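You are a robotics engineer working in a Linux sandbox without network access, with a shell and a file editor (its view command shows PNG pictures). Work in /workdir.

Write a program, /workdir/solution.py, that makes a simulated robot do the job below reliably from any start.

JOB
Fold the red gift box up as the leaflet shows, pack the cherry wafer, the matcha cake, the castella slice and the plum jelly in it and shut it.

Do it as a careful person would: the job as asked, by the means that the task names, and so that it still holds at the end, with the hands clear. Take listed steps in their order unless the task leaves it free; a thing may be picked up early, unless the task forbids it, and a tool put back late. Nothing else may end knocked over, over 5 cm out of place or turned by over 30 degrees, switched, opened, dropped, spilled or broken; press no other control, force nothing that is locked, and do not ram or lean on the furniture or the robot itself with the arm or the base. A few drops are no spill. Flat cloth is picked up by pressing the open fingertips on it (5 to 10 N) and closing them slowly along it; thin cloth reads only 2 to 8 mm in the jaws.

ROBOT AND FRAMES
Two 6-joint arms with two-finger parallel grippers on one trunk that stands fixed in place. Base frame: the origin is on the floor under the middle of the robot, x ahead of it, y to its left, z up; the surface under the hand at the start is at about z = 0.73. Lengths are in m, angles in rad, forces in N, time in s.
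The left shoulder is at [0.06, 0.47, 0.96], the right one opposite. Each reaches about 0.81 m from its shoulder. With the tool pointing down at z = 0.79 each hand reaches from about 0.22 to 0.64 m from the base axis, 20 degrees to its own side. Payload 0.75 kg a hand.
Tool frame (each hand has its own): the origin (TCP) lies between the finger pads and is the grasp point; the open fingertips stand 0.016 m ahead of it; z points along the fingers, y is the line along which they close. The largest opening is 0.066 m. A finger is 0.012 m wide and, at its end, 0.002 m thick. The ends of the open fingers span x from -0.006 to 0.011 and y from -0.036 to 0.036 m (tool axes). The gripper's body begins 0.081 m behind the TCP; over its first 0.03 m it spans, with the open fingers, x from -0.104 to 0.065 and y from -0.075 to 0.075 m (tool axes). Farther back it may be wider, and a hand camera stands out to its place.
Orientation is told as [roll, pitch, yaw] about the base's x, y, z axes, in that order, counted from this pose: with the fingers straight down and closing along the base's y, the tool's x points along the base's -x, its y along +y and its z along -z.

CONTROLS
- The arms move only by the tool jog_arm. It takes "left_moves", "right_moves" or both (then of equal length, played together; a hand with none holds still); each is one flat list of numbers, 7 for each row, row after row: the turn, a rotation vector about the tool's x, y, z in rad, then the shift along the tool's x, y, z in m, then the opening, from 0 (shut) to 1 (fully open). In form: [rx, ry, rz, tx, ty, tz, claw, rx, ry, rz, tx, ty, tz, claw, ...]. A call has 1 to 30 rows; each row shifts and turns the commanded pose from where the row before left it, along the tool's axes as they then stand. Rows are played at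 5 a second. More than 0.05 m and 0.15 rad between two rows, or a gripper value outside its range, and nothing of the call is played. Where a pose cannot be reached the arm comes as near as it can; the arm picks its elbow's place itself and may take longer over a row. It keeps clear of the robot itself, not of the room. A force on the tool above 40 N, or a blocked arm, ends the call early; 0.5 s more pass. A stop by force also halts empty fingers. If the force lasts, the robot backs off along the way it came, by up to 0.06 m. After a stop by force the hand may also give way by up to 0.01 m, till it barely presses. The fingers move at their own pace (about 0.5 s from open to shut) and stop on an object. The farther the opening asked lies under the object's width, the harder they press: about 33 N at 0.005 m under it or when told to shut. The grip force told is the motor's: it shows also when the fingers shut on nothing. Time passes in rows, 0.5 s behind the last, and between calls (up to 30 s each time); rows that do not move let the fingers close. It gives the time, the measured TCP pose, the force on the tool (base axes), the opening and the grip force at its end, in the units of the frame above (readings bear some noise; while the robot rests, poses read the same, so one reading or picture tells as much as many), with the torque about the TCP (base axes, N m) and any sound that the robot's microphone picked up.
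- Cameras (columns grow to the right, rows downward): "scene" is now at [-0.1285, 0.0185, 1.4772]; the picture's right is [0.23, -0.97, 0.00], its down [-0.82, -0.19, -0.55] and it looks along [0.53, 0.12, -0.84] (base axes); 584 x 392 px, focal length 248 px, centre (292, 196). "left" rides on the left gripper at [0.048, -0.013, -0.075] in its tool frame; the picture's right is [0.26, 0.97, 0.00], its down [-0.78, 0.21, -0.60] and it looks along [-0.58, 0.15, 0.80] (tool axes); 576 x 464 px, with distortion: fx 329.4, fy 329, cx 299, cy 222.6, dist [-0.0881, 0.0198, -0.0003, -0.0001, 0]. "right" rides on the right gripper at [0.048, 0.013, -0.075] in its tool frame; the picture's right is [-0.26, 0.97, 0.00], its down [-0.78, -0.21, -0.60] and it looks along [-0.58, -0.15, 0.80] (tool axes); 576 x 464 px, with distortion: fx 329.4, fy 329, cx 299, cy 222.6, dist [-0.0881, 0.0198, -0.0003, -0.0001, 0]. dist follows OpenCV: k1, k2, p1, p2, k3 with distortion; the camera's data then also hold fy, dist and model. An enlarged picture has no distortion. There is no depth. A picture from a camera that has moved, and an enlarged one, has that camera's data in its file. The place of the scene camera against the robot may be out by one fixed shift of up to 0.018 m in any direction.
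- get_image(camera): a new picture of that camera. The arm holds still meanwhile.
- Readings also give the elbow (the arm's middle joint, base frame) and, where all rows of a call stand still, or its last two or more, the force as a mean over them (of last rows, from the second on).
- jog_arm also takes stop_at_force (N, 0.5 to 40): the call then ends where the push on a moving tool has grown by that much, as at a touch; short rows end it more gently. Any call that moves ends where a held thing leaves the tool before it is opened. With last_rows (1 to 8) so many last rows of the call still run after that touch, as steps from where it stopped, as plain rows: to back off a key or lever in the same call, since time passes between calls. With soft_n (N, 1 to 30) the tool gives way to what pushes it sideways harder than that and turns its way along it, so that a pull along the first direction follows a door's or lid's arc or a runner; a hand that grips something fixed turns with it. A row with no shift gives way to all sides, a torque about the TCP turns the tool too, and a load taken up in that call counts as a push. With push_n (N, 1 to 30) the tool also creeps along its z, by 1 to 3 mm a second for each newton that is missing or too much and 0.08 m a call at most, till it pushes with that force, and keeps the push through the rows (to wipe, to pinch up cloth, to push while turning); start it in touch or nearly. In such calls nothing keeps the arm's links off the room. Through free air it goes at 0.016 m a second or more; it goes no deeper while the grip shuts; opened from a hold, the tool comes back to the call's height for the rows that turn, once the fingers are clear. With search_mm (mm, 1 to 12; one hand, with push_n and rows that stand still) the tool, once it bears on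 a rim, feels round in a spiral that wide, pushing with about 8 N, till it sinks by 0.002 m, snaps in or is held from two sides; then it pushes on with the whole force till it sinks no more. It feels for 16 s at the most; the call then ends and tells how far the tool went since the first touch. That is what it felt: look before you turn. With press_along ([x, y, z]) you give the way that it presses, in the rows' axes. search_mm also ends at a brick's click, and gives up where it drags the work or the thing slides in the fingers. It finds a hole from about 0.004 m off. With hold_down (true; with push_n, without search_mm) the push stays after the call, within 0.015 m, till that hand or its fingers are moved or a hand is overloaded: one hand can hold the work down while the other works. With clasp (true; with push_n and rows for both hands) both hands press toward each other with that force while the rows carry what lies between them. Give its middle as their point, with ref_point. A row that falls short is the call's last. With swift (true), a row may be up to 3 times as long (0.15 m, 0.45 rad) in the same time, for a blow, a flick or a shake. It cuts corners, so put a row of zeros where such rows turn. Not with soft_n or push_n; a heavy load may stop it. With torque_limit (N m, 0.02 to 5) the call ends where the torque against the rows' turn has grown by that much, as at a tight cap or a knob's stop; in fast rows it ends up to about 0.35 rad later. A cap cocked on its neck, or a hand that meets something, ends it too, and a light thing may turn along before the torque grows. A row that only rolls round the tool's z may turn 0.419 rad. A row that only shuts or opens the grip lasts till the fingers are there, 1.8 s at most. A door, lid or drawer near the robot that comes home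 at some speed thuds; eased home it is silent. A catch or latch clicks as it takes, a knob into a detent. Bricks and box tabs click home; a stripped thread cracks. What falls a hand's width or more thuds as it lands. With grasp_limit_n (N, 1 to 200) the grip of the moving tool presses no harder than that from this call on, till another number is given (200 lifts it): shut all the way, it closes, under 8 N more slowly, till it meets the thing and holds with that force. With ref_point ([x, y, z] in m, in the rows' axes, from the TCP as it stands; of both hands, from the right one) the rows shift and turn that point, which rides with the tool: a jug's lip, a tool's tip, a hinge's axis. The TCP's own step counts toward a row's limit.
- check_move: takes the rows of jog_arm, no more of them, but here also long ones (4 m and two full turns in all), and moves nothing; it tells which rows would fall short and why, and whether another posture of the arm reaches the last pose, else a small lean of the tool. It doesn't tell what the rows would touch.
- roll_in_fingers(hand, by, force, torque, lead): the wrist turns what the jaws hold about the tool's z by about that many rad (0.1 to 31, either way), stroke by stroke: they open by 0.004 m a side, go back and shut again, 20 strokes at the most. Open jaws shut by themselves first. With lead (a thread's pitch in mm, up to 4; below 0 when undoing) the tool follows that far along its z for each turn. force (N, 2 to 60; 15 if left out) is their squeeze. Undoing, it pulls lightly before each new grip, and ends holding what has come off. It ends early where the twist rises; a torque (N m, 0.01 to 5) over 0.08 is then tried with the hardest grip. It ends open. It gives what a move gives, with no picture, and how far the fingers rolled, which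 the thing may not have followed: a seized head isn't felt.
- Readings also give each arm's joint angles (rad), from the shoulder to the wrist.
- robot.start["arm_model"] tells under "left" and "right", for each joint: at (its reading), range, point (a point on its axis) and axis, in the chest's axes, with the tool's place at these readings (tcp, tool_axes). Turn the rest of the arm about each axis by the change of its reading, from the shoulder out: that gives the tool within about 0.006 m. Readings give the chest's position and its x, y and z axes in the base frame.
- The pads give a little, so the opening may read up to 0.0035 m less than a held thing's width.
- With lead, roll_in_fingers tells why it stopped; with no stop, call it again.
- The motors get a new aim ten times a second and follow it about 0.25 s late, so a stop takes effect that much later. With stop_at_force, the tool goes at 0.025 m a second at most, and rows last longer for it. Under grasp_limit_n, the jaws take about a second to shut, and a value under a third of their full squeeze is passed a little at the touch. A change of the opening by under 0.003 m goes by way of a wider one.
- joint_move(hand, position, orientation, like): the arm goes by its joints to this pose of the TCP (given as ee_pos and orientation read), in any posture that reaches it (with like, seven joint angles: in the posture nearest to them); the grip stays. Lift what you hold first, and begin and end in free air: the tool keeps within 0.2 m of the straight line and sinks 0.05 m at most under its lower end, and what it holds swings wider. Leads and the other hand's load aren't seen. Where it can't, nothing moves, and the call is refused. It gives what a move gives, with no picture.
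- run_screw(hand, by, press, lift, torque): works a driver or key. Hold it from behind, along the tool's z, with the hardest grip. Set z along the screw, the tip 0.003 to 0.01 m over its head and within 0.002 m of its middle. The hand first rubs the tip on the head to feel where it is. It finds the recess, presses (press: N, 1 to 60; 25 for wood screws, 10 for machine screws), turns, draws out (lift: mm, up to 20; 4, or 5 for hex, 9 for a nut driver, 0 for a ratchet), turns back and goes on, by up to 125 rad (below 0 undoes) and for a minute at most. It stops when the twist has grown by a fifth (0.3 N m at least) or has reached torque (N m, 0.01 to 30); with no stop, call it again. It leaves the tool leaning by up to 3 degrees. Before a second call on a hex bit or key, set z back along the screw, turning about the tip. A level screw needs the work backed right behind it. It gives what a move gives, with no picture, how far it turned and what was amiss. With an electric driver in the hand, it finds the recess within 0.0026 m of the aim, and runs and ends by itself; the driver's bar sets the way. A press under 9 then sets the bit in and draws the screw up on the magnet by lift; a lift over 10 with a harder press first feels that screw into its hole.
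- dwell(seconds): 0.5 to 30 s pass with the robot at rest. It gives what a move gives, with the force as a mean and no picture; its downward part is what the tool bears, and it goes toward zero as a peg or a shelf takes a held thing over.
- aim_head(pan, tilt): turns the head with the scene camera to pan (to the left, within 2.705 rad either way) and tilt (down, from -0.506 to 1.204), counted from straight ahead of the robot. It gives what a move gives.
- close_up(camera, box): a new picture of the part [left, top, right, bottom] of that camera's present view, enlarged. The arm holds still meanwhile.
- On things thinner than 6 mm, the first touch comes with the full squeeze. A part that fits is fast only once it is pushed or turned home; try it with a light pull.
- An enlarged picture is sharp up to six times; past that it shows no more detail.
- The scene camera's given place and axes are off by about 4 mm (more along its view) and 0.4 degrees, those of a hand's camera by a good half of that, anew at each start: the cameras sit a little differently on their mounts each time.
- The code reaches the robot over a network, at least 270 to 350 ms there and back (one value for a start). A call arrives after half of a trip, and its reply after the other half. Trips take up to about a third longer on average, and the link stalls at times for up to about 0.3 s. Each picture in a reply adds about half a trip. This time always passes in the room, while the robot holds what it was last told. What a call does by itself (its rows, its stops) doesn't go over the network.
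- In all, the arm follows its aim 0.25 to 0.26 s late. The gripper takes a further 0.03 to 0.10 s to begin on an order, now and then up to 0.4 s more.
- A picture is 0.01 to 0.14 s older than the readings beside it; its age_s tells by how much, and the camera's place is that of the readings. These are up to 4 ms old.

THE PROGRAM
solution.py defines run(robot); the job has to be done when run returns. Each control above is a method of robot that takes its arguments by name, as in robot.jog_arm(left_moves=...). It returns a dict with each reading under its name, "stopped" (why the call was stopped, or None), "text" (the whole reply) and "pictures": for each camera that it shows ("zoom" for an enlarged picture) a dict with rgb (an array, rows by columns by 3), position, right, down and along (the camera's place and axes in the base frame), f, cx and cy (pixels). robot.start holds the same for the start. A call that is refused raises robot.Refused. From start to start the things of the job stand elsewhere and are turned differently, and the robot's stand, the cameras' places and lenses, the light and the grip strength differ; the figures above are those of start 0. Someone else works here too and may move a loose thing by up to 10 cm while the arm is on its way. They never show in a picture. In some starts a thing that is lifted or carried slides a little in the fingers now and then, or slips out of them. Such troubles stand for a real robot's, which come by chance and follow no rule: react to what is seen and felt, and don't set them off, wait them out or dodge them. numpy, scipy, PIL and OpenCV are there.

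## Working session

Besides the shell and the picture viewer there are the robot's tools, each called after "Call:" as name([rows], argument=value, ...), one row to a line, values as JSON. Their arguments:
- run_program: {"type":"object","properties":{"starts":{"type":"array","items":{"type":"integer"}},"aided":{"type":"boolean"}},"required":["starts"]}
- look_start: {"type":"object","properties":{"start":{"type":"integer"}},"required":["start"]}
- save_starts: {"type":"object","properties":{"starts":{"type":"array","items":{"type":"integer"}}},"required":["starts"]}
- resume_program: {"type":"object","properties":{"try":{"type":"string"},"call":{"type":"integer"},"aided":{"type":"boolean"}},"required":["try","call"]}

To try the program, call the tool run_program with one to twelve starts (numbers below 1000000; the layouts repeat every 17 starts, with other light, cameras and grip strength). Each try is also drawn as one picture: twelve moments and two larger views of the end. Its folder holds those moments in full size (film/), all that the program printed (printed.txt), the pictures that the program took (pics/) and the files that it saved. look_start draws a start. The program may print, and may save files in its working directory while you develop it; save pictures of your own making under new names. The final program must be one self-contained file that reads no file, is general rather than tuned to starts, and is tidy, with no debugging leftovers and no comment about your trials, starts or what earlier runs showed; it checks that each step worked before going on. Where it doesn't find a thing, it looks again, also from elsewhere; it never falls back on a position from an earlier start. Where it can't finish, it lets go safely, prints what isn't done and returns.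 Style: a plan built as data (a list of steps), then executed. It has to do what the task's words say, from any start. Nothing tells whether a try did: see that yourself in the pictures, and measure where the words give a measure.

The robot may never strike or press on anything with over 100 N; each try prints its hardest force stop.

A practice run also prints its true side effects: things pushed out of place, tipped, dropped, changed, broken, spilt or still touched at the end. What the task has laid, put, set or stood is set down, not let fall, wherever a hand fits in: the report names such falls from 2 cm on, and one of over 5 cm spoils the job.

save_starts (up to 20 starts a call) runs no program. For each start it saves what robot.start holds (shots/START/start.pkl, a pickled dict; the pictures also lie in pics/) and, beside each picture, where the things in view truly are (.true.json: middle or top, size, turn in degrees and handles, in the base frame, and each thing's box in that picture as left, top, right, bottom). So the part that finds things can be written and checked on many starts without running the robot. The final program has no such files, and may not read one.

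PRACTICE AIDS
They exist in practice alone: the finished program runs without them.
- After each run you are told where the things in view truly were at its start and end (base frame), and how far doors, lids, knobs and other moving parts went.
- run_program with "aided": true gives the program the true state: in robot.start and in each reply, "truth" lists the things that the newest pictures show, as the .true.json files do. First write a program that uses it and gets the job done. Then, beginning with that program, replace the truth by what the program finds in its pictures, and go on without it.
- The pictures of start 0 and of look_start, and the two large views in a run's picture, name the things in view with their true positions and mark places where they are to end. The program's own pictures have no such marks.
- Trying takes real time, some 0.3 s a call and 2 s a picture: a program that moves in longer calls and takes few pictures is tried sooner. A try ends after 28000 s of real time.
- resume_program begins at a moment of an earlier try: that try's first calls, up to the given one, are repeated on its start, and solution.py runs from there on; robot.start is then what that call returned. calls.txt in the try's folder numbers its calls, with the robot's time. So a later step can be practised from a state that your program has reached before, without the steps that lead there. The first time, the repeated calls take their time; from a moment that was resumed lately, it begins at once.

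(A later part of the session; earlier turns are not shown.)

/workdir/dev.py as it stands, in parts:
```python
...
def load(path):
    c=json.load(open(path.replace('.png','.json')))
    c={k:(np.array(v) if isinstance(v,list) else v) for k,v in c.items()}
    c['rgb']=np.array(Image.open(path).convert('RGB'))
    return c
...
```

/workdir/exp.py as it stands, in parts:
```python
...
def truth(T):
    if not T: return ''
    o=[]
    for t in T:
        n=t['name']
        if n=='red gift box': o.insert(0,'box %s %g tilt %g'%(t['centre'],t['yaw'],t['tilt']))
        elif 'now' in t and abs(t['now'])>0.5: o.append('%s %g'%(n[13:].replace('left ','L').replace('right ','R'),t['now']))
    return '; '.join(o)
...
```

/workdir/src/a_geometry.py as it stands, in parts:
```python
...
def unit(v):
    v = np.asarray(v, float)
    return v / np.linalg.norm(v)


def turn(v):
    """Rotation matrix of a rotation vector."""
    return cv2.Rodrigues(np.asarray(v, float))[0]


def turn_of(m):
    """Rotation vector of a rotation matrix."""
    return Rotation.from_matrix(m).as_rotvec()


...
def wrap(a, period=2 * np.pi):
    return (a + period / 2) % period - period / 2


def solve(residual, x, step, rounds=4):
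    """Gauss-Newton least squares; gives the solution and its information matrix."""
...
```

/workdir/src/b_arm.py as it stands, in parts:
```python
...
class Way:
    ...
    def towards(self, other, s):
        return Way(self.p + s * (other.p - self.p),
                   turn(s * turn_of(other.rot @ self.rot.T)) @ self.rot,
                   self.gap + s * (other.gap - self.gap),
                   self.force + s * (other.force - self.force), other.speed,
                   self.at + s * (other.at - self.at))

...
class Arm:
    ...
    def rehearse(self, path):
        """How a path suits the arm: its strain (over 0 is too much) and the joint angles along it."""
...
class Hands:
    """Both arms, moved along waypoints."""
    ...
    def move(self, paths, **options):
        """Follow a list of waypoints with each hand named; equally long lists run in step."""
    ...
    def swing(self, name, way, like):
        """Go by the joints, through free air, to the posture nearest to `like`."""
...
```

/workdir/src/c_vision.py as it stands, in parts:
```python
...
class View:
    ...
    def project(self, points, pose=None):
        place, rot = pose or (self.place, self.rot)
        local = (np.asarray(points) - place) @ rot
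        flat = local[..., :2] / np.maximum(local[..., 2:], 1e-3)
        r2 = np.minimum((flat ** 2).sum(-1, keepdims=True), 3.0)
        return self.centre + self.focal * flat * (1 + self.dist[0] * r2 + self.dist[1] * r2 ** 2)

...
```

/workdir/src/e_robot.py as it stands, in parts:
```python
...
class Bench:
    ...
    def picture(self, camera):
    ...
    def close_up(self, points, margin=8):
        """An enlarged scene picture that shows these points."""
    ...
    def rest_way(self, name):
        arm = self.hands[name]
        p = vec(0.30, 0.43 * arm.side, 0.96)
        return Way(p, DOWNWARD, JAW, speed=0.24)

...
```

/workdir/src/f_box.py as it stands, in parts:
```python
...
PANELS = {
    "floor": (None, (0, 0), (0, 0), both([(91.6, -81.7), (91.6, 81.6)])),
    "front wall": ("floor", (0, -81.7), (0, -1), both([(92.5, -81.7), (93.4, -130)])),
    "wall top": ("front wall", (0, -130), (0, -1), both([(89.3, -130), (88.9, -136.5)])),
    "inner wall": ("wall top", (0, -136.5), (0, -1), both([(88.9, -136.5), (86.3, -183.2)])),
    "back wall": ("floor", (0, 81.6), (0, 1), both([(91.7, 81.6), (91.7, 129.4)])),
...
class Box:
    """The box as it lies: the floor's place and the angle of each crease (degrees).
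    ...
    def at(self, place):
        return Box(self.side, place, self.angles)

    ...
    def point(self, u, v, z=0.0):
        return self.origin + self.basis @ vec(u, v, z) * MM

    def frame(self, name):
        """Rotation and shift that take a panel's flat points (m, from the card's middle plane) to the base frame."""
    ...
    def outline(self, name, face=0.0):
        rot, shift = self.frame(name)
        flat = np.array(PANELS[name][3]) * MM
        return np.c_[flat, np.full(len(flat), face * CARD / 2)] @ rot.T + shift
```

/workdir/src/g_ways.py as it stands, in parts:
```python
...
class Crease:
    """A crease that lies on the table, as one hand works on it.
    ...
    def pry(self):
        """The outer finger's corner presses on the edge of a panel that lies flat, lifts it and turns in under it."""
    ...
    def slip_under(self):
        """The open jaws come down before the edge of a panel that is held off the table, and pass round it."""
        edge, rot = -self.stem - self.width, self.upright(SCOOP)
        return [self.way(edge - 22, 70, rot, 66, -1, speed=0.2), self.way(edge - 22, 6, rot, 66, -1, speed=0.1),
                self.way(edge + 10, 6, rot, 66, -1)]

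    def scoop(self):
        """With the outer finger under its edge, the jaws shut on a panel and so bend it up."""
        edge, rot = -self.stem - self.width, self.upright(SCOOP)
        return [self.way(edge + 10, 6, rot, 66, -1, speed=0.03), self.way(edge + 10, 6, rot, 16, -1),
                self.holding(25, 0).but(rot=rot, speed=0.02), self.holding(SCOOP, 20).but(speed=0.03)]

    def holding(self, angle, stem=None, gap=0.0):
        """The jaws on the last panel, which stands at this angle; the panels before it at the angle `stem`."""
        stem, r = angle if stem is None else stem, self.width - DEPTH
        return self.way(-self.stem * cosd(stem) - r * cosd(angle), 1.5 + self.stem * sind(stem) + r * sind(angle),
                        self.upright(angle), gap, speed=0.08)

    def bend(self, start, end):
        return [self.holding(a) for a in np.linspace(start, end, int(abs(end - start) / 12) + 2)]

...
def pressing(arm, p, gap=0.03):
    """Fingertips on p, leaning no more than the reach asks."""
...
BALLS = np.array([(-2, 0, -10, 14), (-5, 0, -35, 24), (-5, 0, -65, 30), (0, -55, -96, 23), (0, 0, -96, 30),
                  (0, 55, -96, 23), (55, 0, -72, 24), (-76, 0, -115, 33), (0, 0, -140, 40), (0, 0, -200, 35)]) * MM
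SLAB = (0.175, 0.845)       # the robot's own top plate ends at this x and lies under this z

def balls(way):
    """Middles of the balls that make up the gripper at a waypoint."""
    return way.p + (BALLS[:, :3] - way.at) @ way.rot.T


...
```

Call:
resume_program(try="009_start6", call=35)

```text
start 6: the program ran to its end; ended at 104 s after 28 calls; force stops 0; side effects: none; picture: runs/025_start6/film.png
truly, at the start (base frame, m): red gift box middle [0.454, -0.016, 0.731], turned 5.0 degrees; cherry wafer middle [0.376, 0.439, 0.743], turned -66.0 degrees; red gift box inside top [0.454, -0.014, 0.733], turned 5.0 degrees; matcha cake middle [0.369, -0.412, 0.743], turned 13.0 degrees; castella slice middle [0.469, 0.476, 0.743], turned -71.0 degrees; plum jelly middle [0.341, -0.316, 0.743], turned 22.0 degrees; red gift box left front ear middle [0.349, -0.134, 0.731], turned to -0.0 degrees (shut 90.0, open 0.0); red gift box left side middle [0.339, -0.027, 0.731], turned to 0.0 degrees (shut 90.0, open 0.0); red gift box left lid wing middle [0.329, 0.183, 0.731], turned to 0.0 degrees (shut 90.0, open 0.0); red gift box front wall middle [0.464, -0.121, 0.731], turned to -0.0 degrees (shut 90.0, open 0.0); red gift box lid middle [0.434, 0.19, 0.731], turned to 0.0 degrees (shut 90.0, open 0.0); red gift box wall top middle [0.466, -0.148, 0.731], turned to -0.0 degrees (shut 90.0, open 0.0); red gift box inner wall middle [0.469, -0.175, 0.731], turned to 0.0 degrees (shut 90.0, open 0.0); red gift box lid flap middle [0.425, 0.285, 0.731], turned to 0.0 degrees (shut 90.0, open 0.0); red gift box left back ear middle [0.329, 0.078, 0.731], turned to 0.0 degrees (shut 90.0, open 0.0); red gift box back wall middle [0.444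, 0.09, 0.731], turned to -0.0 degrees (shut 90.0, open 0.0)
truly, at the end (base frame, m): red gift box middle [0.454, -0.016, 0.731], turned 5.0 degrees; cherry wafer middle [0.376, 0.439, 0.743], turned -66.0 degrees; red gift box inside top [0.454, -0.014, 0.733], turned 5.0 degrees; matcha cake middle [0.369, -0.412, 0.743], turned 13.0 degrees; castella slice middle [0.469, 0.476, 0.743], turned -71.0 degrees; plum jelly middle [0.341, -0.316, 0.743], turned 22.0 degrees; red gift box left front ear middle [0.349, -0.134, 0.731], turned to -0.0 degrees (shut 90.0, open 0.0); red gift box inner wall middle [0.469, -0.175, 0.731], turned to 0.0 degrees (shut 90.0, open 0.0); red gift box wall top middle [0.466, -0.148, 0.731], turned to -0.0 degrees (shut 90.0, open 0.0); red gift box front wall middle [0.464, -0.121, 0.731], turned to -0.0 degrees (shut 90.0, open 0.0); brown sweets tray middle [0.355, -0.364, 0.737], turned 17.0 degrees; red gift box left side middle [0.339, -0.027, 0.731], turned to 0.0 degrees (shut 90.0, open 0.0); black sweets tray middle [0.423, 0.458, 0.737], turned -69.0 degrees; red gift box right front ear middle [0.579, -0.112, 0.731], turned to -0.0 degrees (shut 90.0, open 0.0); red gift box lid flap middle [0.425, 0.285, 0.731], turned to 0.0 degrees (shut 90.0, open 0.0); red gift box left back ear middle [0.329, 0.078, 0.731], turned to 0.0 degrees (shut 90.0, open 0.0)
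truly, parts that move: red gift box left front ear turns from 90 (shut) to 0 (open) degrees: -0 at the start, -0 to -0 on the way, -0 at the end; red gift box left side turns from 90 (shut) to 0 (open) degrees: 0 at the start, 0 to 0 on the way, 0 at the end; red gift box left lid wing turns from 90 (shut) to 0 (open) degrees: 0 at the start, 0 to 0 on the way, 0 at the end; red gift box front wall turns from 90 (shut) to 0 (open) degrees: -0 at the start, -0 to -0 on the way, -0 at the end; red gift box lid turns from 90 (shut) to 0 (open) degrees: 0 at the start, 0 to 0 on the way, 0 at the end; red gift box wall top turns from 90 (shut) to 0 (open) degrees: -0 at the start, -0 to -0 on the way, -0 at the end; red gift box inner wall turns from 90 (shut) to 0 (open) degrees: 0 at the start, 0 to 0 on the way, 0 at the end; red gift box lid flap turns from 90 (shut) to 0 (open) degrees: 0 at the start, 0 to 0 on the way, 0 at the end
ere)
   model [14]
-0.05 90 0 30 x0 0.338 right hand would fall short: row 23, 24, 25, 26, 27, 28, 29, 30 (row 23: the arm would meet the robot's body; short by 0.005 m and 0.0 rad; no clear posture reaches the last pose from here)
   model [29]
-0.05 90 30 30 x0 0.338 right hand would fall short: row 21, 22, 23, 24, 25, 26, 27, 28, 29, 30 (row 21: the arm would meet the robot's body; short by 0.008 m and 0.0 rad; no clear posture reaches the last pose from here)
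   model [21]
-0.05 90 -20 30 x0 0.338 right hand would fall short: row 23, 24, 25, 26, 27, 28, 29, 30 (row 23: the arm would meet the robot's body; short by 0.006 m and 0.0 rad; no clear posture reaches the last pose from here)
   model [21]
-0.2 48 30 6 x0 0.338 right hand would fall short: row 10, 11, 12, 13, 14, 15, 16, 17, 18, 19, 20, 21, 22, 23, 24, 25, 26, 27, 28, 29, 30 (row 10: the arm would meet the robot's body; short by 0.005 m and 0.0 rad; no clear posture reaches the last pose from here)
   model [10]
-0.2 48 0 6 x0 0.338 right hand would fall short: row 10, 11, 12, 13, 14, 15, 16, 17, 18, 19, 20, 21, 22, 23, 24, 25, 26, 27, 28, 29, 30 (row 10: the arm would meet the robot's body; short by 0.006 m and 0.0 rad; no clear posture reaches the last pose from here)
   model [9]
-0.2 48 15 25 x0 0.338 right hand would fall short: row 10, 11, 12, 13, 14, 15, 16, 17, 18, 19, 20, 21, 22, 23, 24, 25, 26, 27, 28, 29, 30 (row 10: the arm would meet the robot's body; short by 0.006 m and 0.0 rad; no clear posture reaches the last pose from here)
   model [10]
-0.2 65 15 25 x0 0.338 right hand would fall short: row 14, 15, 16, 17, 18, 19, 20, 21, 22, 23, 24, 25, 26, 27, 28, 29, 30 (row 14: the arm would meet the robot's body; short by 0.008 m and 0.0 rad; no clear posture reaches the last pose from here)
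   model [14]
-0.2 90 0 30 x0 0.338 right hand would fall short: row 23, 24, 25, 26, 27, 28, 29, 30 (row 23: the arm would meet the robot's body; short by 0.005 m and 0.0 rad; no clear posture reaches the last pose from here)
   model [29]
-0.2 90 30 30 x0 0.338 right hand would fall short: row 20, 21, 22, 23, 24, 25, 26, 27, 28, 29, 30 (row 20: the arm would meet the robot's body; short by 0.003 m and 0.0 rad; no clear posture reaches the last pose from here)
   model [21]
-0.2 90 -20 30 x0 0.338 right hand would fall short: row 23, 24, 25, 26, 27, 28, 29, 30 (row 23: the arm would meet the robot's body; short by 0.005 m and 0.0 rad; no clear posture reaches the last pose from here)
   model [21]
```

```bash
cd /workdir; cat runs/025*/printed.txt | cut -c1-300
```

```text
-0.05 48 30 6 x0 0.338 right hand would fall short: row 11, 12, 13, 14, 15, 16, 17, 18, 19, 20, 21, 22, 23, 24, 25, 26, 27, 28, 29, 30 (row 11: the arm would meet the robot's body; short by 0.008 m and 0.0 rad; no clear posture reaches the last pose from here)
   model [10]
-0.05 48 0 6 x0 0.338 right hand would fall short: row 10, 11, 12, 13, 14, 15, 16, 17, 18, 19, 20, 21, 22, 23, 24, 25, 26, 27, 28, 29, 30 (row 10: the arm would meet the robot's body; short by 0.006 m and 0.0 rad; no clear posture reaches the last pose from here)
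   model [9]
-0.05 48 15 25 x0 0.338 right hand would fall short: row 10, 11, 12, 13, 14, 15, 16, 17, 18, 19, 20, 21, 22, 23, 24, 25, 26, 27, 28, 29, 30 (row 10: the arm would meet the robot's body; short by 0.008 m and 0.0 rad; no clear posture reaches the last pose from here)
   model [10]
-0.05 65 15 25 x0 0.338 right hand would fall short: row 14, 15, 16, 17, 18, 19, 20, 21, 22, 23, 24, 25, 26, 27, 28, 29, 30 (row 14: the arm would meet the robot's body; short by 0.007 m and 0.0 rad; no clear posture reaches the last pose from here)
   model [14]
-0.05 90 0 30 x0 0.338 right hand would fall short: row 23, 24, 25, 26, 27, 28, 29, 30 (row 23: the arm would meet the robot's body; short by 0.005 m and 0.0 rad; no clear posture reaches the last pose from here)
   model [29]
-0.05 90 30 30 x0 0.338 right hand would fall short: row 21, 22, 23, 24, 25, 26, 27, 28, 29, 30 (row 21: the arm would meet the robot's body; short by 0.008 m and 0.0 rad; no clear posture reaches the last pose from here)
   model [21]
-0.05 90 -20 30 x0 0.338 right hand would fall short: row 23, 24, 25, 26, 27, 28, 29, 30 (row 23: the arm would meet the robot's body; short by 0.006 m and 0.0 rad; no clear posture reaches the last pose from here)
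   model [21]
-0.2 48 30 6 x0 0.338 right hand would fall short: row 10, 11, 12, 13, 14, 15, 16, 17, 18, 19, 20, 21, 22, 23, 24, 25, 26, 27, 28, 29, 30 (row 10: the arm would meet the robot's body; short by 0.005 m and 0.0 rad; no clear posture reaches the last pose from here)
   model [10]
-0.2 48 0 6 x0 0.338 right hand would fall short: row 10, 11, 12, 13, 14, 15, 16, 17, 18, 19, 20, 21, 22, 23, 24, 25, 26, 27, 28, 29, 30 (row 10: the arm would meet the robot's body; short by 0.006 m and 0.0 rad; no clear posture reaches the last pose from here)
   model [9]
-0.2 48 15 25 x0 0.338 right hand would fall short: row 10, 11, 12, 13, 14, 15, 16, 17, 18, 19, 20, 21, 22, 23, 24, 25, 26, 27, 28, 29, 30 (row 10: the arm would meet the robot's body; short by 0.006 m and 0.0 rad; no clear posture reaches the last pose from here)
   model [10]
-0.2 65 15 25 x0 0.338 right hand would fall short: row 14, 15, 16, 17, 18, 19, 20, 21, 22, 23, 24, 25, 26, 27, 28, 29, 30 (row 14: the arm would meet the robot's body; short by 0.008 m and 0.0 rad; no clear posture reaches the last pose from here)
   model [14]
-0.2 90 0 30 x0 0.338 right hand would fall short: row 23, 24, 25, 26, 27, 28, 29, 30 (row 23: the arm would meet the robot's body; short by 0.005 m and 0.0 rad; no clear posture reaches the last pose from here)
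   model [29]
-0.2 90 30 30 x0 0.338 right hand would fall short: row 20, 21, 22, 23, 24, 25, 26, 27, 28, 29, 30 (row 20: the arm would meet the robot's body; short by 0.003 m and 0.0 rad; no clear posture reaches the last pose from here)
   model [21]
-0.2 90 -20 30 x0 0.338 right hand would fall short: row 23, 24, 25, 26, 27, 28, 29, 30 (row 23: the arm would meet the robot's body; short by 0.005 m and 0.0 rad; no clear posture reaches the last pose from here)
   model [21]
```

```bash
cd /workdir; sed -i 's/SLAB = (0.175, 0.845) /SLAB = (0.178, 0.86)  /' src/g_ways.py; cat > /tmp/scan.py <<'EOF'
import sys;sys.path.insert(0,'/workdir')
from exp import *
from g_ways import *
s=pickle.load(open('/workdir/shots/6/start.pkl','rb'))
F,L=Arm(s,'right'),Arm(s,'left')
def fine(path,step=0.2):
    o=[path[0]]
    for a,b in zip(path,path[1:]):
        n=int(np.linalg.norm(turn_of(b.rot@a.rot.T))/step)+1
        o+=[a.towards(b,(i+1)/n) for i in range(n)]
    return o
def parts(A,path):
    path=fine(path)
    qs,far=map(np.array,zip(*map(A.posture,path)))
    m=np.array([balls(w) for w in path]);slab=(BALLS[:,3]-np.maximum(m[...,0]-SLAB[0],m[...,2]-SLAB[1])).max()
    lim=[]
    for flip in (0,1):
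        q=qs*(1,1,1,1,1-2*flip,1)+flip*np.pi*vec(0,0,0,1,0,1);q=np.unwrap(q,axis=0)
        q-=2*np.pi*np.round((q.max(0)+q.min(0))/(4*np.pi))
        lim.append(max((A.limits[:,0]-q).max(),(q-A.limits[:,1]).max()))
    return vec(far.max()-REACH,slab,(0.25-qs[:,4].min())/10,(min(lim)+0.15)/10)
def show(p):
    p=np.max(p,0) if np.ndim(p)>1 else p
    return '%3d%s'%(1e3*p.max(),'rbsl'[p.argmax()])
def table(title,fn,ys,xs,yaws):
    print(title,'cols yaw',yaws)
    for y in ys:
        print('  y %.2f'%y,' | '.join('x%.2f '%x+' '.join(show(fn(Box(1,(x,y,np.radians(a))))) for a in yaws) for x in xs))
if __name__=='__main__':
    ys=(-0.125,-0.03);yaws=(-25,-15,0,15);xs=(0.41,0.435,0.46)
    for X,sp in((L,55),(F,-40),(F,20)):
        def near(b):
            c=Crease(b,'near side',X.name,sp,1 if X is F else -1);return parts(X,c.pry()+c.scoop()+c.bend(48,90))
        table('near %s %d'%(X.name,sp),near,ys,xs,yaws)
    for X,hv in((F,20),(L,60)):
        table('hold '+X.name,lambda b:parts(X,[pressing(X,b.point(116,hv,3))]),ys,xs,yaws)
    xs=(0.35,0.38,0.41)
    for lean in(0,15,30,42):
        def far(b):
            c=Crease(b,'far side','right',-55,1,lean);return parts(F,c.slip_under()+c.scoop()+c.bend(48,131))
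        table('far F %d'%lean,far,ys,xs,yaws)
        table('near130 L %d'%lean,lambda b:parts(L,Crease(b,'near side','left',55,-1,lean).bend(58,131)),ys,xs,yaws)
EOF
python3 /tmp/scan.py
```

```text
near left 55 cols yaw (-25, -15, 0, 15)
  y -0.12 x0.41  44l  44l  27b  49b | x0.43  43l  44l  14r  48r | x0.46  42l  43l  24l  57r
  y -0.03 x0.41  48l  49l  27b  49b | x0.43  46l  48l  23s  24b | x0.46  45l  47l  28l  13b
near right -40 cols yaw (-25, -15, 0, 15)
  y -0.12 x0.41  51b  45b  33l  59l | x0.43  26b  20b  55l  57l | x0.46  21s  17l  54l  54l
  y -0.03 x0.41  51b  45b  29l  51l | x0.43  26b  20b  35l  50l | x0.46  13b  13b  48l  49l
near right 20 cols yaw (-25, -15, 0, 15)
  y -0.12 x0.41  26b  30b  30l  55l | x0.43  13b  17s  36l  54l | x0.46  13b  13b  50l  52l
  y -0.03 x0.41  26b  30b  27b  49l | x0.43  13b  13b  20s  48l | x0.46  17r  13b  22s  47l
hold right cols yaw (-25, -15, 0, 15)
  y -0.12 x0.41 -16l -11l  -9l  -7l | x0.43  -8l  -8l  -9l  -7l | x0.46  -8l  -7l  -6l  -6l
  y -0.03 x0.41  -6l  -7l  -5l  -2l | x0.43  -6l  -5l  -3l   0l | x0.46  -4l  -3l   0l   3l
hold left cols yaw (-25, -15, 0, 15)
  y -0.12 x0.41  40l  22l   5l  -2l | x0.43  47r  40l  13l   0l | x0.46  64r  45r  23l   5l
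  y -0.03 x0.41   0l  -3l  -6l  -8l | x0.43   4l   0l  -5l  -8l | x0.46  12l   4l  -2l  -5l
far F 0 cols yaw (-25, -15, 0, 15)
  y -0.12 x0.35  -3l  17l  63r 104r | x0.38  10l  41r  90r 129r | x0.41  35l  69r 117r 155r
  y -0.03 x0.35  16l  55r 112r 159r | x0.38  38r  81r 137r 183r | x0.41  65r 107r 162r 207r
near130 L 0 cols yaw (-25, -15, 0, 15)
  y -0.12 x0.35 109r  95r  72r  59b | x0.38 126r 112r  89r  67r | x0.41 144r 130r 107r  85r
  y -0.03 x0.35  35l  43b  59b  59b | x0.38  51r  37r  34b  40b | x0.41  71r  57r  35r  16l
far F 15 cols yaw (-25, -15, 0, 15)
  y -0.12 x0.35  -5s   1s  38l  85r | x0.38  -6l  13l  64r 112r | x0.41   5l  37l  92r 139r
  y -0.03 x0.35  -4l  18l  79r 135r | x0.38   6l  40r 105r 160r | x0.41  26l  68r 131r 185r
near130 L 15 cols yaw (-25, -15, 0, 15)
  y -0.12 x0.35  78r  56r  62b  62b | x0.38  97r  75r  42r  46b | x0.41 116r  94r  61r  36l
  y -0.03 x0.35  12l  34b  62b  62b | x0.38  36l  12l  33b  46b | x0.41  47r  36l   6l  16b
far F 30 cols yaw (-25, -15, 0, 15)
  y -0.12 x0.35  12s   9s  15l  63r | x0.38  16s   9s  38l  90r | x0.41  18s  12s  63r 118r
  y -0.03 x0.35  17s  20s  43r 107r | x0.38  15s  20s  70r 132r | x0.41  13s  38l  97r 159r
near130 L 30 cols yaw (-25, -15, 0, 15)
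  y -0.12 x0.35  44r  23l  57b  71b | x0.38  64r  38l  27b  48b | x0.41  85r  56r  22l  18b
  y -0.03 x0.35   6b  22b  57b  71b | x0.38  11l   7s  27b  48b | x0.41  29l   8l  19s  18b
far F 42 cols yaw (-25, -15, 0, 15)
  y -0.12 x0.35 -19s -13l   6l  44l | x0.38 -16s  -6l  21l  71r | x0.41 -11l   2l  44l  99r
  y -0.03 x0.35  -2s  -5s  24l  83r | x0.38   0s   1l  44l 109r | x0.41   2s  12l  68r 136r
near130 L 42 cols yaw (-25, -15, 0, 15)
  y -0.12 x0.35  27l  10b  50b  76b | x0.38  41l  18l  20b  46b | x0.41  59r  41l  13s  16b
  y -0.03 x0.35  -3l  10b  50b  76b | x0.38   4l  -6l  20b  46b | x0.41  15l   0l  -3b  16b
```

```bash
cd /workdir; sed -i 's/SLAB = (0.178, 0.86)  /SLAB = (0.178, 0.845) /' src/g_ways.py; cat > src/h_work.py <<'EOF'
from g_ways import *  # DEV
# ----------------------------------------------------------------- folding

CLEAR = 0.87                # fingertips this high pass over the box and the trays


class Folder(Bench):
    """The moves that fold the box."""

    def approach(self, name, path):
        """Swing a hand to above the start of a path, in the posture that suits all of the path."""
        self.leave(name)
        first = path[0]
        above = first.but(p=vec(*first.p[:2], max(first.p[2], CLEAR - 0.03)), force=np.zeros(3))
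        self.hands.swing(name, above, self.hands[name].rehearse([above] + path)[1][0])

    def leave(self, name, gap=None):
        """Take a hand up and out of the work."""
        way = self.hands[name].way
        if way.p[2] < CLEAR - 0.035:
            free = way.but(force=np.zeros(3), gap=way.gap if gap is None else gap, speed=0.1)
            back = free.but(0.03 * unit(UP - way.rot[:, 2]))
            self.hands.move({name: [free, back, back.but(p=vec(*back.p[:2], CLEAR), speed=0.2)]})

    def rest(self, name):
        self.leave(name)
        way = self.rest_way(name)
        self.hands.swing(name, way, self.hands[name].rehearse([way])[1][0])

    def press(self, name, u, v, force=15):
        """Hold the card down with a hand's fingertips."""
        way = pressing(self.hands[name], self.box.point(u, v, 5))
        self.approach(name, [way])
        self.hands.move({name: [way.but(0.01 * UP, speed=0.2), way, way.but(force=-force * UP)]})

    def holds(self, name, thickness=CARD):
        """Whether the jaws lie flat on card of this thickness; if they sit askew they take a new grip."""
        arm = self.hands[name]
        for _ in range(2):
            if arm.width < thickness + 0.7 * MM:
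                break
            shut = arm.way.but(p=arm.way.p + arm.way.rot @ (TIP - arm.way.at), at=TIP)
            self.hands.move({name: [shut.but(gap=thickness + 0.014)] * 3 + [shut] * 2})
        return thickness - 2 * MM < arm.width < thickness + 0.7 * MM

    def take(self, crease, angle, thickness=CARD):
        """Pinch a standing panel from above."""
        grip = crease(self.box).holding(angle)
        name = crease(self.box).hand
        wide = grip.but(gap=0.045)
        self.approach(name, [wide.but(-0.04 * grip.rot[:, 2]), grip])
        self.hands.move({name: [wide.but(-0.04 * grip.rot[:, 2], speed=0.2), wide, grip, grip]})
        return self.holds(name, thickness)

    def carry(self, crease, angle, place):
        """Slide the box by the panel that a hand holds."""
        start = self.box.place
        path = [crease(self.box.at(start + s * (place - start))).holding(angle) for s in np.linspace(0.2, 1, 5)]
        self.hands.move({crease(self.box).hand: path + path[-1:]})
        self.box = self.box.at(place)

    def let_go(self, name):
        way = self.hands[name].way
        self.hands.move({name: [way.but(gap=0.035)] * 2})
        self.leave(name)
EOF
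cat >> exp.py <<'EOF'

from h_work import *
PIV={'left side':(-91.6,0),'right side':(91.6,0),'front wall':(0,-81.7),'back wall':(0,81.6),'lid':(0,129.4),'lid flap':(0,282.6)}
def myname(n,side):
    n=n[13:].replace('lid wing','wing').replace('lid flap','flap')
    a,b=('near','far')[::side]
    return n.replace('left',a).replace('right',b)
def truebox(T,old,off=None):
    """Box from truth; off=(shift xy, dyaw, about xy)"""
    t=[t for t in T if t['name']=='red gift box']
    if not t: return None
    t=t[0];yaw=np.radians(t['yaw']);side=1 if np.cos(yaw)>0 else -1
    ang=dict(old.angles) if old else dict.fromkeys(PANELS,0.0)
    for k in T:
        if 'now' in k and k['name'].startswith('red gift box'): ang[myname(k['name'],side)]=k['now']
    x0=vec(t['centre'][0],side*t['centre'][1],side*wrap(yaw,np.pi))
    def res(x):
        B=Box(side,x,ang);r=[(x[:2]-x0[:2])*1e3,[np.degrees(x[2]-x0[2])]]
        for k in T:
            if k['name'][13:] in PIV and 'pivot' in k:
                n=myname(k['name'],side);rot,sh=B.frame(n)
                r.append((rot@vec(*PANELS[n][1],0)*MM+sh-k['pivot'])[:2]*1e3)
        return np.concatenate(r)
    x=solve(res,x0,1e-5,2)[0]
    if off is not None:
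        p=vec(x[0],side*x[1],0);c=vec(*off[3:5],0);p=turn(UP*off[2])@(p-c)+c+vec(*off[:2],0)
        x=vec(p[0],side*p[1],x[2]+side*off[2])
    return Box(side,x,ang)
class Dev(Folder):
    def locate(s,tag=''):
        if s.scene is None: s.picture('scene')
        pts=np.vstack([s.box.outline(n) for n in PANELS])
        pix=s.scene.project(pts);low,high=pix.min(0)-8,pix.max(0)+8
        size=s.scene.size*np.clip(((high-low)/s.scene.size).max(),1/6,1);c=np.clip((low+high-size)/2,0,s.scene.size-size)
        T=s.robot.close_up(camera='scene',box=[int(a) for a in(*c,*(c+size))])['truth']
        was=s.box.place;s.box=truebox(T,s.box,s.off) or s.box
        print('LOC',tag,np.round((s.box.place-was)*(1e3,1e3,57.3),1),np.round(s.box.place*(1,1,57.3),3),truth(T))
    def st(s,tag,*hands):
        o=''
        for h in hands:
            a=s.hands[h];o+=' %s lag %s w%.1f'%(h[0],np.round(s.box.basis.T@(a.tip(a.way.at)[0]-a.way.p)*1e3,1),a.width*1e3)
        r=s.hands.reply
        print(tag,r['t'],o,truth(r.get('truth')),s.hands.heard,r['stopped'] or '',[k for k in r if 'reach' in k] or '');s.hands.heard=''
    def mark(s,name):
        print('MARK',name,s.hands.reply['t'])
        pickle.dump(({h:vars(s.hands[h]) for h in HANDS},s.scene_error,s.box,s.off),open(name+'.pkl','wb'))
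def resume(robot,path):
    s=Dev.__new__(Dev);s.robot=robot;s.hands=Hands(robot);s.scene=None
    d=pickle.load(open('/workdir/runs/'+path,'rb'));s.scene_error=d[1]
    for h in HANDS:
        vars(s.hands[h]).update(d[0][h]);w=s.hands[h].way
        if not hasattr(w,'at'): w.at=TIP
    if len(d)==4: s.box,s.off=d[2:]
    else:
        s.box=Box(1,d[2]);s.off=np.r_[d[2]-vec(0.454,-0.016,np.radians(5.2)),0.454,-0.016]
    return s
EOF
cat > solution.py <<'EOF'
import sys;sys.path.insert(0,'/workdir')
from exp import *
def run(robot):
    s=resume(robot,'009_start6/state.pkl');H=s.hands;F,L='right','left'
    s.locate()
    c=Crease(s.box,'near side',F,30,1)
    s.press(L,116,60)
    s.approach(F,c.pry()+c.scoop()+c.bend(48,130))
    H.move({F:c.pry()+c.scoop()});s.st('scoop',F)
    print(s.holds(F));s.rest(L)
    H.move({F:c.bend(48,90)})
    near=lambda b:Crease(b,'near side',F,30,1)
    s.carry(near,90,vec(0.43,-0.04,0));c=near(s.box)
    H.move({F:c.bend(90,131)});H.take(robot.dwell(seconds=5));s.st('130',F)
    H.move({F:c.bend(131,78)});s.let_go(F);s.rest(F);s.locate();s.mark('near')
    near=lambda b:Crease(b,'near side',L,55,-1,30)
    print(s.take(near,s.box.angles['near side']));s.st('take',L)
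    s.carry(near,76,vec(0.37,-0.05,np.radians(-22)));s.locate()
    c=Crease(s.box,'far side',F,-55,1,40)
    s.approach(F,c.slip_under()+c.scoop()+c.bend(48,130))
    H.move({L:near(s.box).bend(76,58)});s.st('lever',L);s.locate()
    H.move({F:c.slip_under()});s.st('under',F)
    H.move({L:near(s.box).bend(58,70)});s.st('lower',L)
    H.move({F:c.scoop()});s.st('scoop',F);print(s.holds(F))
    s.let_go(L);s.rest(L)
    H.move({F:c.bend(48,131)});H.take(robot.dwell(seconds=5));s.st('130',F)
    H.move({F:c.bend(131,90)})
    far=lambda b:Crease(b,'far side',F,-55,1,40)
    s.carry(far,90,vec(0.385,-0.05,np.radians(5)))
    H.move({F:far(s.box).bend(90,78)})
    s.let_go(F);s.rest(F);s.locate();s.mark('far')
EOF
```

```text
(no output)
```

Call:
resume_program(try="009_start6", call=35, aided=true)

```text
start 6: the program crashed; ended at 121 s after 19 calls; force stops 0; side effects: none; picture: runs/026_start6/film.png
truly, at the start (base frame, m): red gift box middle [0.454, -0.016, 0.731], turned 5.0 degrees; cherry wafer middle [0.376, 0.439, 0.743], turned -66.0 degrees; red gift box inside top [0.454, -0.014, 0.733], turned 5.0 degrees; matcha cake middle [0.369, -0.412, 0.743], turned 13.0 degrees; castella slice middle [0.469, 0.476, 0.743], turned -71.0 degrees; plum jelly middle [0.341, -0.316, 0.743], turned 22.0 degrees; red gift box left front ear middle [0.349, -0.134, 0.731], turned to -0.0 degrees (shut 90.0, open 0.0); red gift box left side middle [0.339, -0.027, 0.731], turned to 0.0 degrees (shut 90.0, open 0.0); red gift box left lid wing middle [0.329, 0.183, 0.731], turned to 0.0 degrees (shut 90.0, open 0.0); red gift box front wall middle [0.464, -0.121, 0.731], turned to -0.0 degrees (shut 90.0, open 0.0); red gift box lid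 middle [0.434, 0.19, 0.731], turned to 0.0 degrees (shut 90.0, open 0.0); red gift box wall top middle [0.466, -0.148, 0.731], turned to -0.0 degrees (shut 90.0, open 0.0); red gift box inner wall middle [0.469, -0.175, 0.731], turned to 0.0 degrees (shut 90.0, open 0.0); red gift box lid flap middle [0.425, 0.285, 0.731], turned to 0.0 degrees (shut 90.0, open 0.0); red gift box left back ear middle [0.329, 0.078, 0.731], turned to 0.0 degrees (shut 90.0, open 0.0); red gift box back wall middle [0.444, 0.09, 0.731], turned to -0.0 degrees (shut 90.0, open 0.0)
truly, at the end (base frame, m): red gift box middle [0.456, -0.016, 0.732], turned 5.0 degrees; cherry wafer middle [0.376, 0.439, 0.743], turned -66.0 degrees; red gift box inside top [0.456, -0.015, 0.733], turned 5.0 degrees; matcha cake middle [0.369, -0.412, 0.743], turned 13.0 degrees; castella slice middle [0.469, 0.476, 0.743], turned -71.0 degrees; plum jelly middle [0.341, -0.316, 0.743], turned 22.0 degrees; brown sweets tray middle [0.355, -0.364, 0.737], turned 17.0 degrees; black sweets tray middle [0.423, 0.458, 0.737], turned -69.0 degrees; red gift box lid flap middle [0.43, 0.285, 0.732], turned to -0.0 degrees (shut 90.0, open 0.0); red gift box left lid wing middle [0.333, 0.183, 0.732], turned to -0.0 degrees (shut 90.0, open 0.0); red gift box lid middle [0.438, 0.189, 0.732], turned to -0.0 degrees (shut 90.0, open 0.0); red gift box left front ear middle [0.35, -0.133, 0.732], turned to 0.0 degrees (shut 90.0, open 0.0); red gift box inner wall middle [0.469, -0.176, 0.732], turned to -0.0 degrees (shut 90.0, open 0.0); red gift box wall top middle [0.467, -0.149, 0.732], turned to -0.0 degrees (shut 90.0, open 0.0); red gift box right lid wing middle [0.543, 0.201, 0.732], turned to 0.0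 degrees (shut 90.0, open 0.0); red gift box front wall middle [0.465, -0.122, 0.732], turned to 0.0 degrees (shut 90.0, open 0.0)
truly, parts that move: red gift box left front ear turns from 90 (shut) to 0 (open) degrees: -0 at the start, -0 to -0 on the way, 0 at the end; red gift box left side turns from 90 (shut) to 0 (open) degrees: 0 at the start, 0 to 0 on the way, -0 at the end; red gift box left lid wing turns from 90 (shut) to 0 (open) degrees: 0 at the start, 0 to 0 on the way, -0 at the end; red gift box front wall turns from 90 (shut) to 0 (open) degrees: -0 at the start, -0 to -0 on the way, 0 at the end; red gift box lid turns from 90 (shut) to 0 (open) degrees: 0 at the start, -0.1 to 0 on the way, -0 at the end; red gift box wall top turns from 90 (shut) to 0 (open) degrees: -0 at the start, -0 to -0 on the way, -0 at the end; red gift box inner wall turns from 90 (shut) to 0 (open) degrees: 0 at the start, 0 to 0 on the way, -0 at the end; red gift box lid flap turns from 90 (shut) to 0 (open) degrees: 0 at the start, 0 to 0 on the way, -0 at the end
LOC  [0.  0.3 0.2] [ 0.46  -0.015  5.927] box [0.454, -0.016, 0.731] 5 tilt 0
scoop 90.0  r lag [-1.4  0.4  0.1] w0.0 box [0.455, -0.016, 0.732] 5 tilt 0   
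False
130 108.7  r lag [ 2.1 -0.4 -1.2] w0.0 box [0.456, -0.016, 0.732] 5 tilt 0   
LOC  [31.9 24.6  5.5] [ 0.462 -0.015  5.519] box [0.456, -0.016, 0.732] 5 tilt 0
MARK near 119.7
Traceback (most recent call last):
  File "solution.py", line 17, in run
    print(s.take(near,s.box.angles['near side']));s.st('take',L)
          ~~~~~~^^^^^^^^^^^^^^^^^^^^^^^^^^^^^^^^
  File "/workdir/src/h_work.py", line 51, in take
    self.approach(name, [wide.but(-0.04 * grip.rot[:, 2]), grip])
    ~~~~~~~~~~~~~^^^^^^^^^^^^^^^^^^^^^^^^^^^^^^^^^^^^^^^^^^^^^^^^
  File "/workdir/src/h_work.py", line 15, in approach
    self.hands.swing(name, above, self.hands[name].rehearse([above] + path)[1][0])
    ~~~~~~~~~~~~~~~~^^^^^^^^^^^^^^^^^^^^^^^^^^^^^^^^^^^^^^^^^^^^^^^^^^^^^^^^^^^^^^
  File "/workdir/src/b_arm.py", line 259, in swing
    self.take(self.robot.joint_move(
              ~~~~~~~~~~~~~~~~~~~~~^
Refused: it found no way there; nothing moved
```

```bash
cd /workdir; cp solution.py /tmp/seq1.py; cat > solution.py <<'EOF'
import sys;sys.path.insert(0,'/workdir')
from exp import *
def run(robot):
    s=resume(robot,'009_start6/state.pkl');H=s.hands;F,L='right','left'
    s.locate()
    c=Crease(s.box,'near side',F,30,1)
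    s.press(L,116,60);s.st('press',L)
    s.approach(F,c.pry()+c.scoop()+c.bend(48,130))
    for w in c.pry()+c.scoop():
        H.move({F:w});s.st('%s'%np.round(H[F].q,2),F)
EOF
```

```text
(no output)
```

Call:
resume_program(try="009_start6", call=35, aided=true)

```text
start 6: the program ran to its end; ended at 100 s after 18 calls; force stops 0; side effects: gb box right side is still touched; picture: runs/027_start6/film.png
truly, at the start (base frame, m): red gift box middle [0.454, -0.016, 0.731], turned 5.0 degrees; cherry wafer middle [0.376, 0.439, 0.743], turned -66.0 degrees; red gift box inside top [0.454, -0.014, 0.733], turned 5.0 degrees; matcha cake middle [0.369, -0.412, 0.743], turned 13.0 degrees; castella slice middle [0.469, 0.476, 0.743], turned -71.0 degrees; plum jelly middle [0.341, -0.316, 0.743], turned 22.0 degrees; red gift box left front ear middle [0.349, -0.134, 0.731], turned to -0.0 degrees (shut 90.0, open 0.0); red gift box left side middle [0.339, -0.027, 0.731], turned to 0.0 degrees (shut 90.0, open 0.0); red gift box left lid wing middle [0.329, 0.183, 0.731], turned to 0.0 degrees (shut 90.0, open 0.0); red gift box front wall middle [0.464, -0.121, 0.731], turned to -0.0 degrees (shut 90.0, open 0.0); red gift box lid middle [0.434, 0.19, 0.731], turned to 0.0 degrees (shut 90.0, open 0.0); red gift box wall top middle [0.466, -0.148, 0.731], turned to -0.0 degrees (shut 90.0, open 0.0); red gift box inner wall middle [0.469, -0.175, 0.731], turned to 0.0 degrees (shut 90.0, open 0.0); red gift box lid flap middle [0.425, 0.285, 0.731], turned to 0.0 degrees (shut 90.0, open 0.0); red gift box left back ear middle [0.329, 0.078, 0.731], turned to 0.0 degrees (shut 90.0, open 0.0); red gift box back wall middle [0.444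, 0.09, 0.731], turned to -0.0 degrees (shut 90.0, open 0.0)
truly, at the end (base frame, m): red gift box middle [0.455, -0.015, 0.732], turned 5.0 degrees; cherry wafer middle [0.376, 0.439, 0.743], turned -66.0 degrees; red gift box inside top [0.455, -0.014, 0.733], turned 5.0 degrees; matcha cake middle [0.369, -0.412, 0.743], turned 13.0 degrees; castella slice middle [0.469, 0.476, 0.743], turned -71.0 degrees; plum jelly middle [0.341, -0.316, 0.743], turned 22.0 degrees; red gift box left side middle [0.34, -0.025, 0.732], turned to -0.0 degrees (shut 90.0, open 0.0); red gift box right back ear middle [0.561, 0.099, 0.732], turned to 0.5 degrees (shut 90.0, open 0.0); red gift box right side middle [0.57, -0.006, 0.731], turned to -0.0 degrees (shut 90.0, open 0.0); red gift box left back ear middle [0.331, 0.08, 0.732], turned to 0.1 degrees (shut 90.0, open 0.0); red gift box back wall middle [0.446, 0.09, 0.732], turned to 0.1 degrees (shut 90.0, open 0.0); red gift box left front ear middle [0.349, -0.132, 0.732], turned to -0.0 degrees (shut 90.0, open 0.0); red gift box right lid wing middle [0.543, 0.202, 0.732], turned to 0.0 degrees (shut 90.0, open 0.0); red gift box right front ear middle [0.579, -0.113, 0.732], turned to 0.1 degrees (shut 90.0, open 0.0); red gift box lid middle [0.438, 0.19, 0.732], turned to -0.1 degrees (shut 90.0, open 0.0); red gift box front wall middle [0.464, -0.121, 0.732], turned to -0.0 degrees (shut 90.0, open 0.0)
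truly, parts that move: red gift box left front ear turns from 90 (shut) to 0 (open) degrees: -0 at the start, -0 to -0 on the way, -0 at the end; red gift box left side turns from 90 (shut) to 0 (open) degrees: 0 at the start, 0 to 0.1 on the way, -0 at the end; red gift box left lid wing turns from 90 (shut) to 0 (open) degrees: 0 at the start, 0 to 0 on the way, 0 at the end; red gift box front wall turns from 90 (shut) to 0 (open) degrees: -0 at the start, -0 to -0 on the way, -0 at the end; red gift box lid turns from 90 (shut) to 0 (open) degrees: 0 at the start, -0.1 to 0 on the way, -0.1 at the end; red gift box wall top turns from 90 (shut) to 0 (open) degrees: -0 at the start, -0 to -0 on the way, -0 at the end; red gift box inner wall turns from 90 (shut) to 0 (open) degrees: 0 at the start, 0 to 0 on the way, 0 at the end; red gift box lid flap turns from 90 (shut) to 0 (open) degrees: 0 at the start, 0 to 0 on the way, 0 at the end
LOC  [0.  0.3 0.2] [ 0.46  -0.015  5.927] box [0.454, -0.016, 0.731] 5 tilt 0
press 76.4  l lag [ 0.6 -0.   2. ] w29.9 box [0.455, -0.017, 0.732] 5 tilt 0   
[ 0.99  0.81  1.25 -3.02 -0.97  2.59] 82.4  r lag [-0.6 -0.5 -0.2] w66.0 box [0.455, -0.017, 0.732] 5 tilt 0   
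[ 0.99  0.86  1.27 -3.02 -0.91  2.58] 83.6  r lag [-1.3 -2.3  1.2] w65.7 box [0.455, -0.017, 0.731] 5 tilt 0   
[ 0.99  0.87  1.26 -3.02 -0.91  2.58] 84.9  r lag [-0.9 -2.3  8.5] w65.2 box [0.455, -0.017, 0.731] 5 tilt 0   
[ 0.99  0.89  1.22 -3.02 -0.92  2.58] 86.1  r lag [-2.3  3.9  8.3] w65.2 box [0.455, -0.015, 0.731] 5 tilt 0   
[ 0.99  0.89  1.22 -3.03 -0.9   2.57] 87.2  r lag [3.3 3.3 7.7] w65.2 box [0.455, -0.015, 0.731] 5 tilt 0   
[ 0.95  0.87  1.22 -3.05 -0.92  2.57] 88.6  r lag [20.8 -9.9  1.7] w66.1 box [0.455, -0.016, 0.732] 5 tilt 0   
[ 0.99  0.67  1.75 -3.04 -0.14  2.63] 90.7  r lag [14.3 -6.5  1.4] w66.1 box [0.455, -0.016, 0.732] 5 tilt 0   
[ 1.01  0.66  1.82 -3.03  0.06  2.24] 92.5  r lag [13.9 -6.   2.7] w66.1 box [0.455, -0.016, 0.732] 5 tilt 0   
[ 1.11  0.67  1.92 -2.48  0.4   1.62] 93.9  r lag [12.2 -7.2  0. ] w66.1 box [0.455, -0.016, 0.732] 5 tilt 0   
[ 1.12  0.69  1.89 -2.48  0.39  1.61] 95.2  r lag [ 5.6 -3.2  2.2] w65.7 box [0.455, -0.015, 0.731] 5 tilt 0   
[ 1.17  0.73  1.91 -2.49  0.44  1.65] 97.0  r lag [0.6 1.9 2.3] w15.9 box [0.455, -0.015, 0.732] 5 tilt 0   
[ 1.16  0.72  1.9  -2.49  0.43  1.64] 98.2  r lag [-0.8  0.1  0.7] w0.0 box [0.455, -0.015, 0.732] 5 tilt 0   
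[ 1.14  0.7   1.89 -2.47  0.4   1.62] 99.7  r lag [-0.4  0.8 -0.8] w0.0 box [0.455, -0.015, 0.732] 5 tilt 0
```

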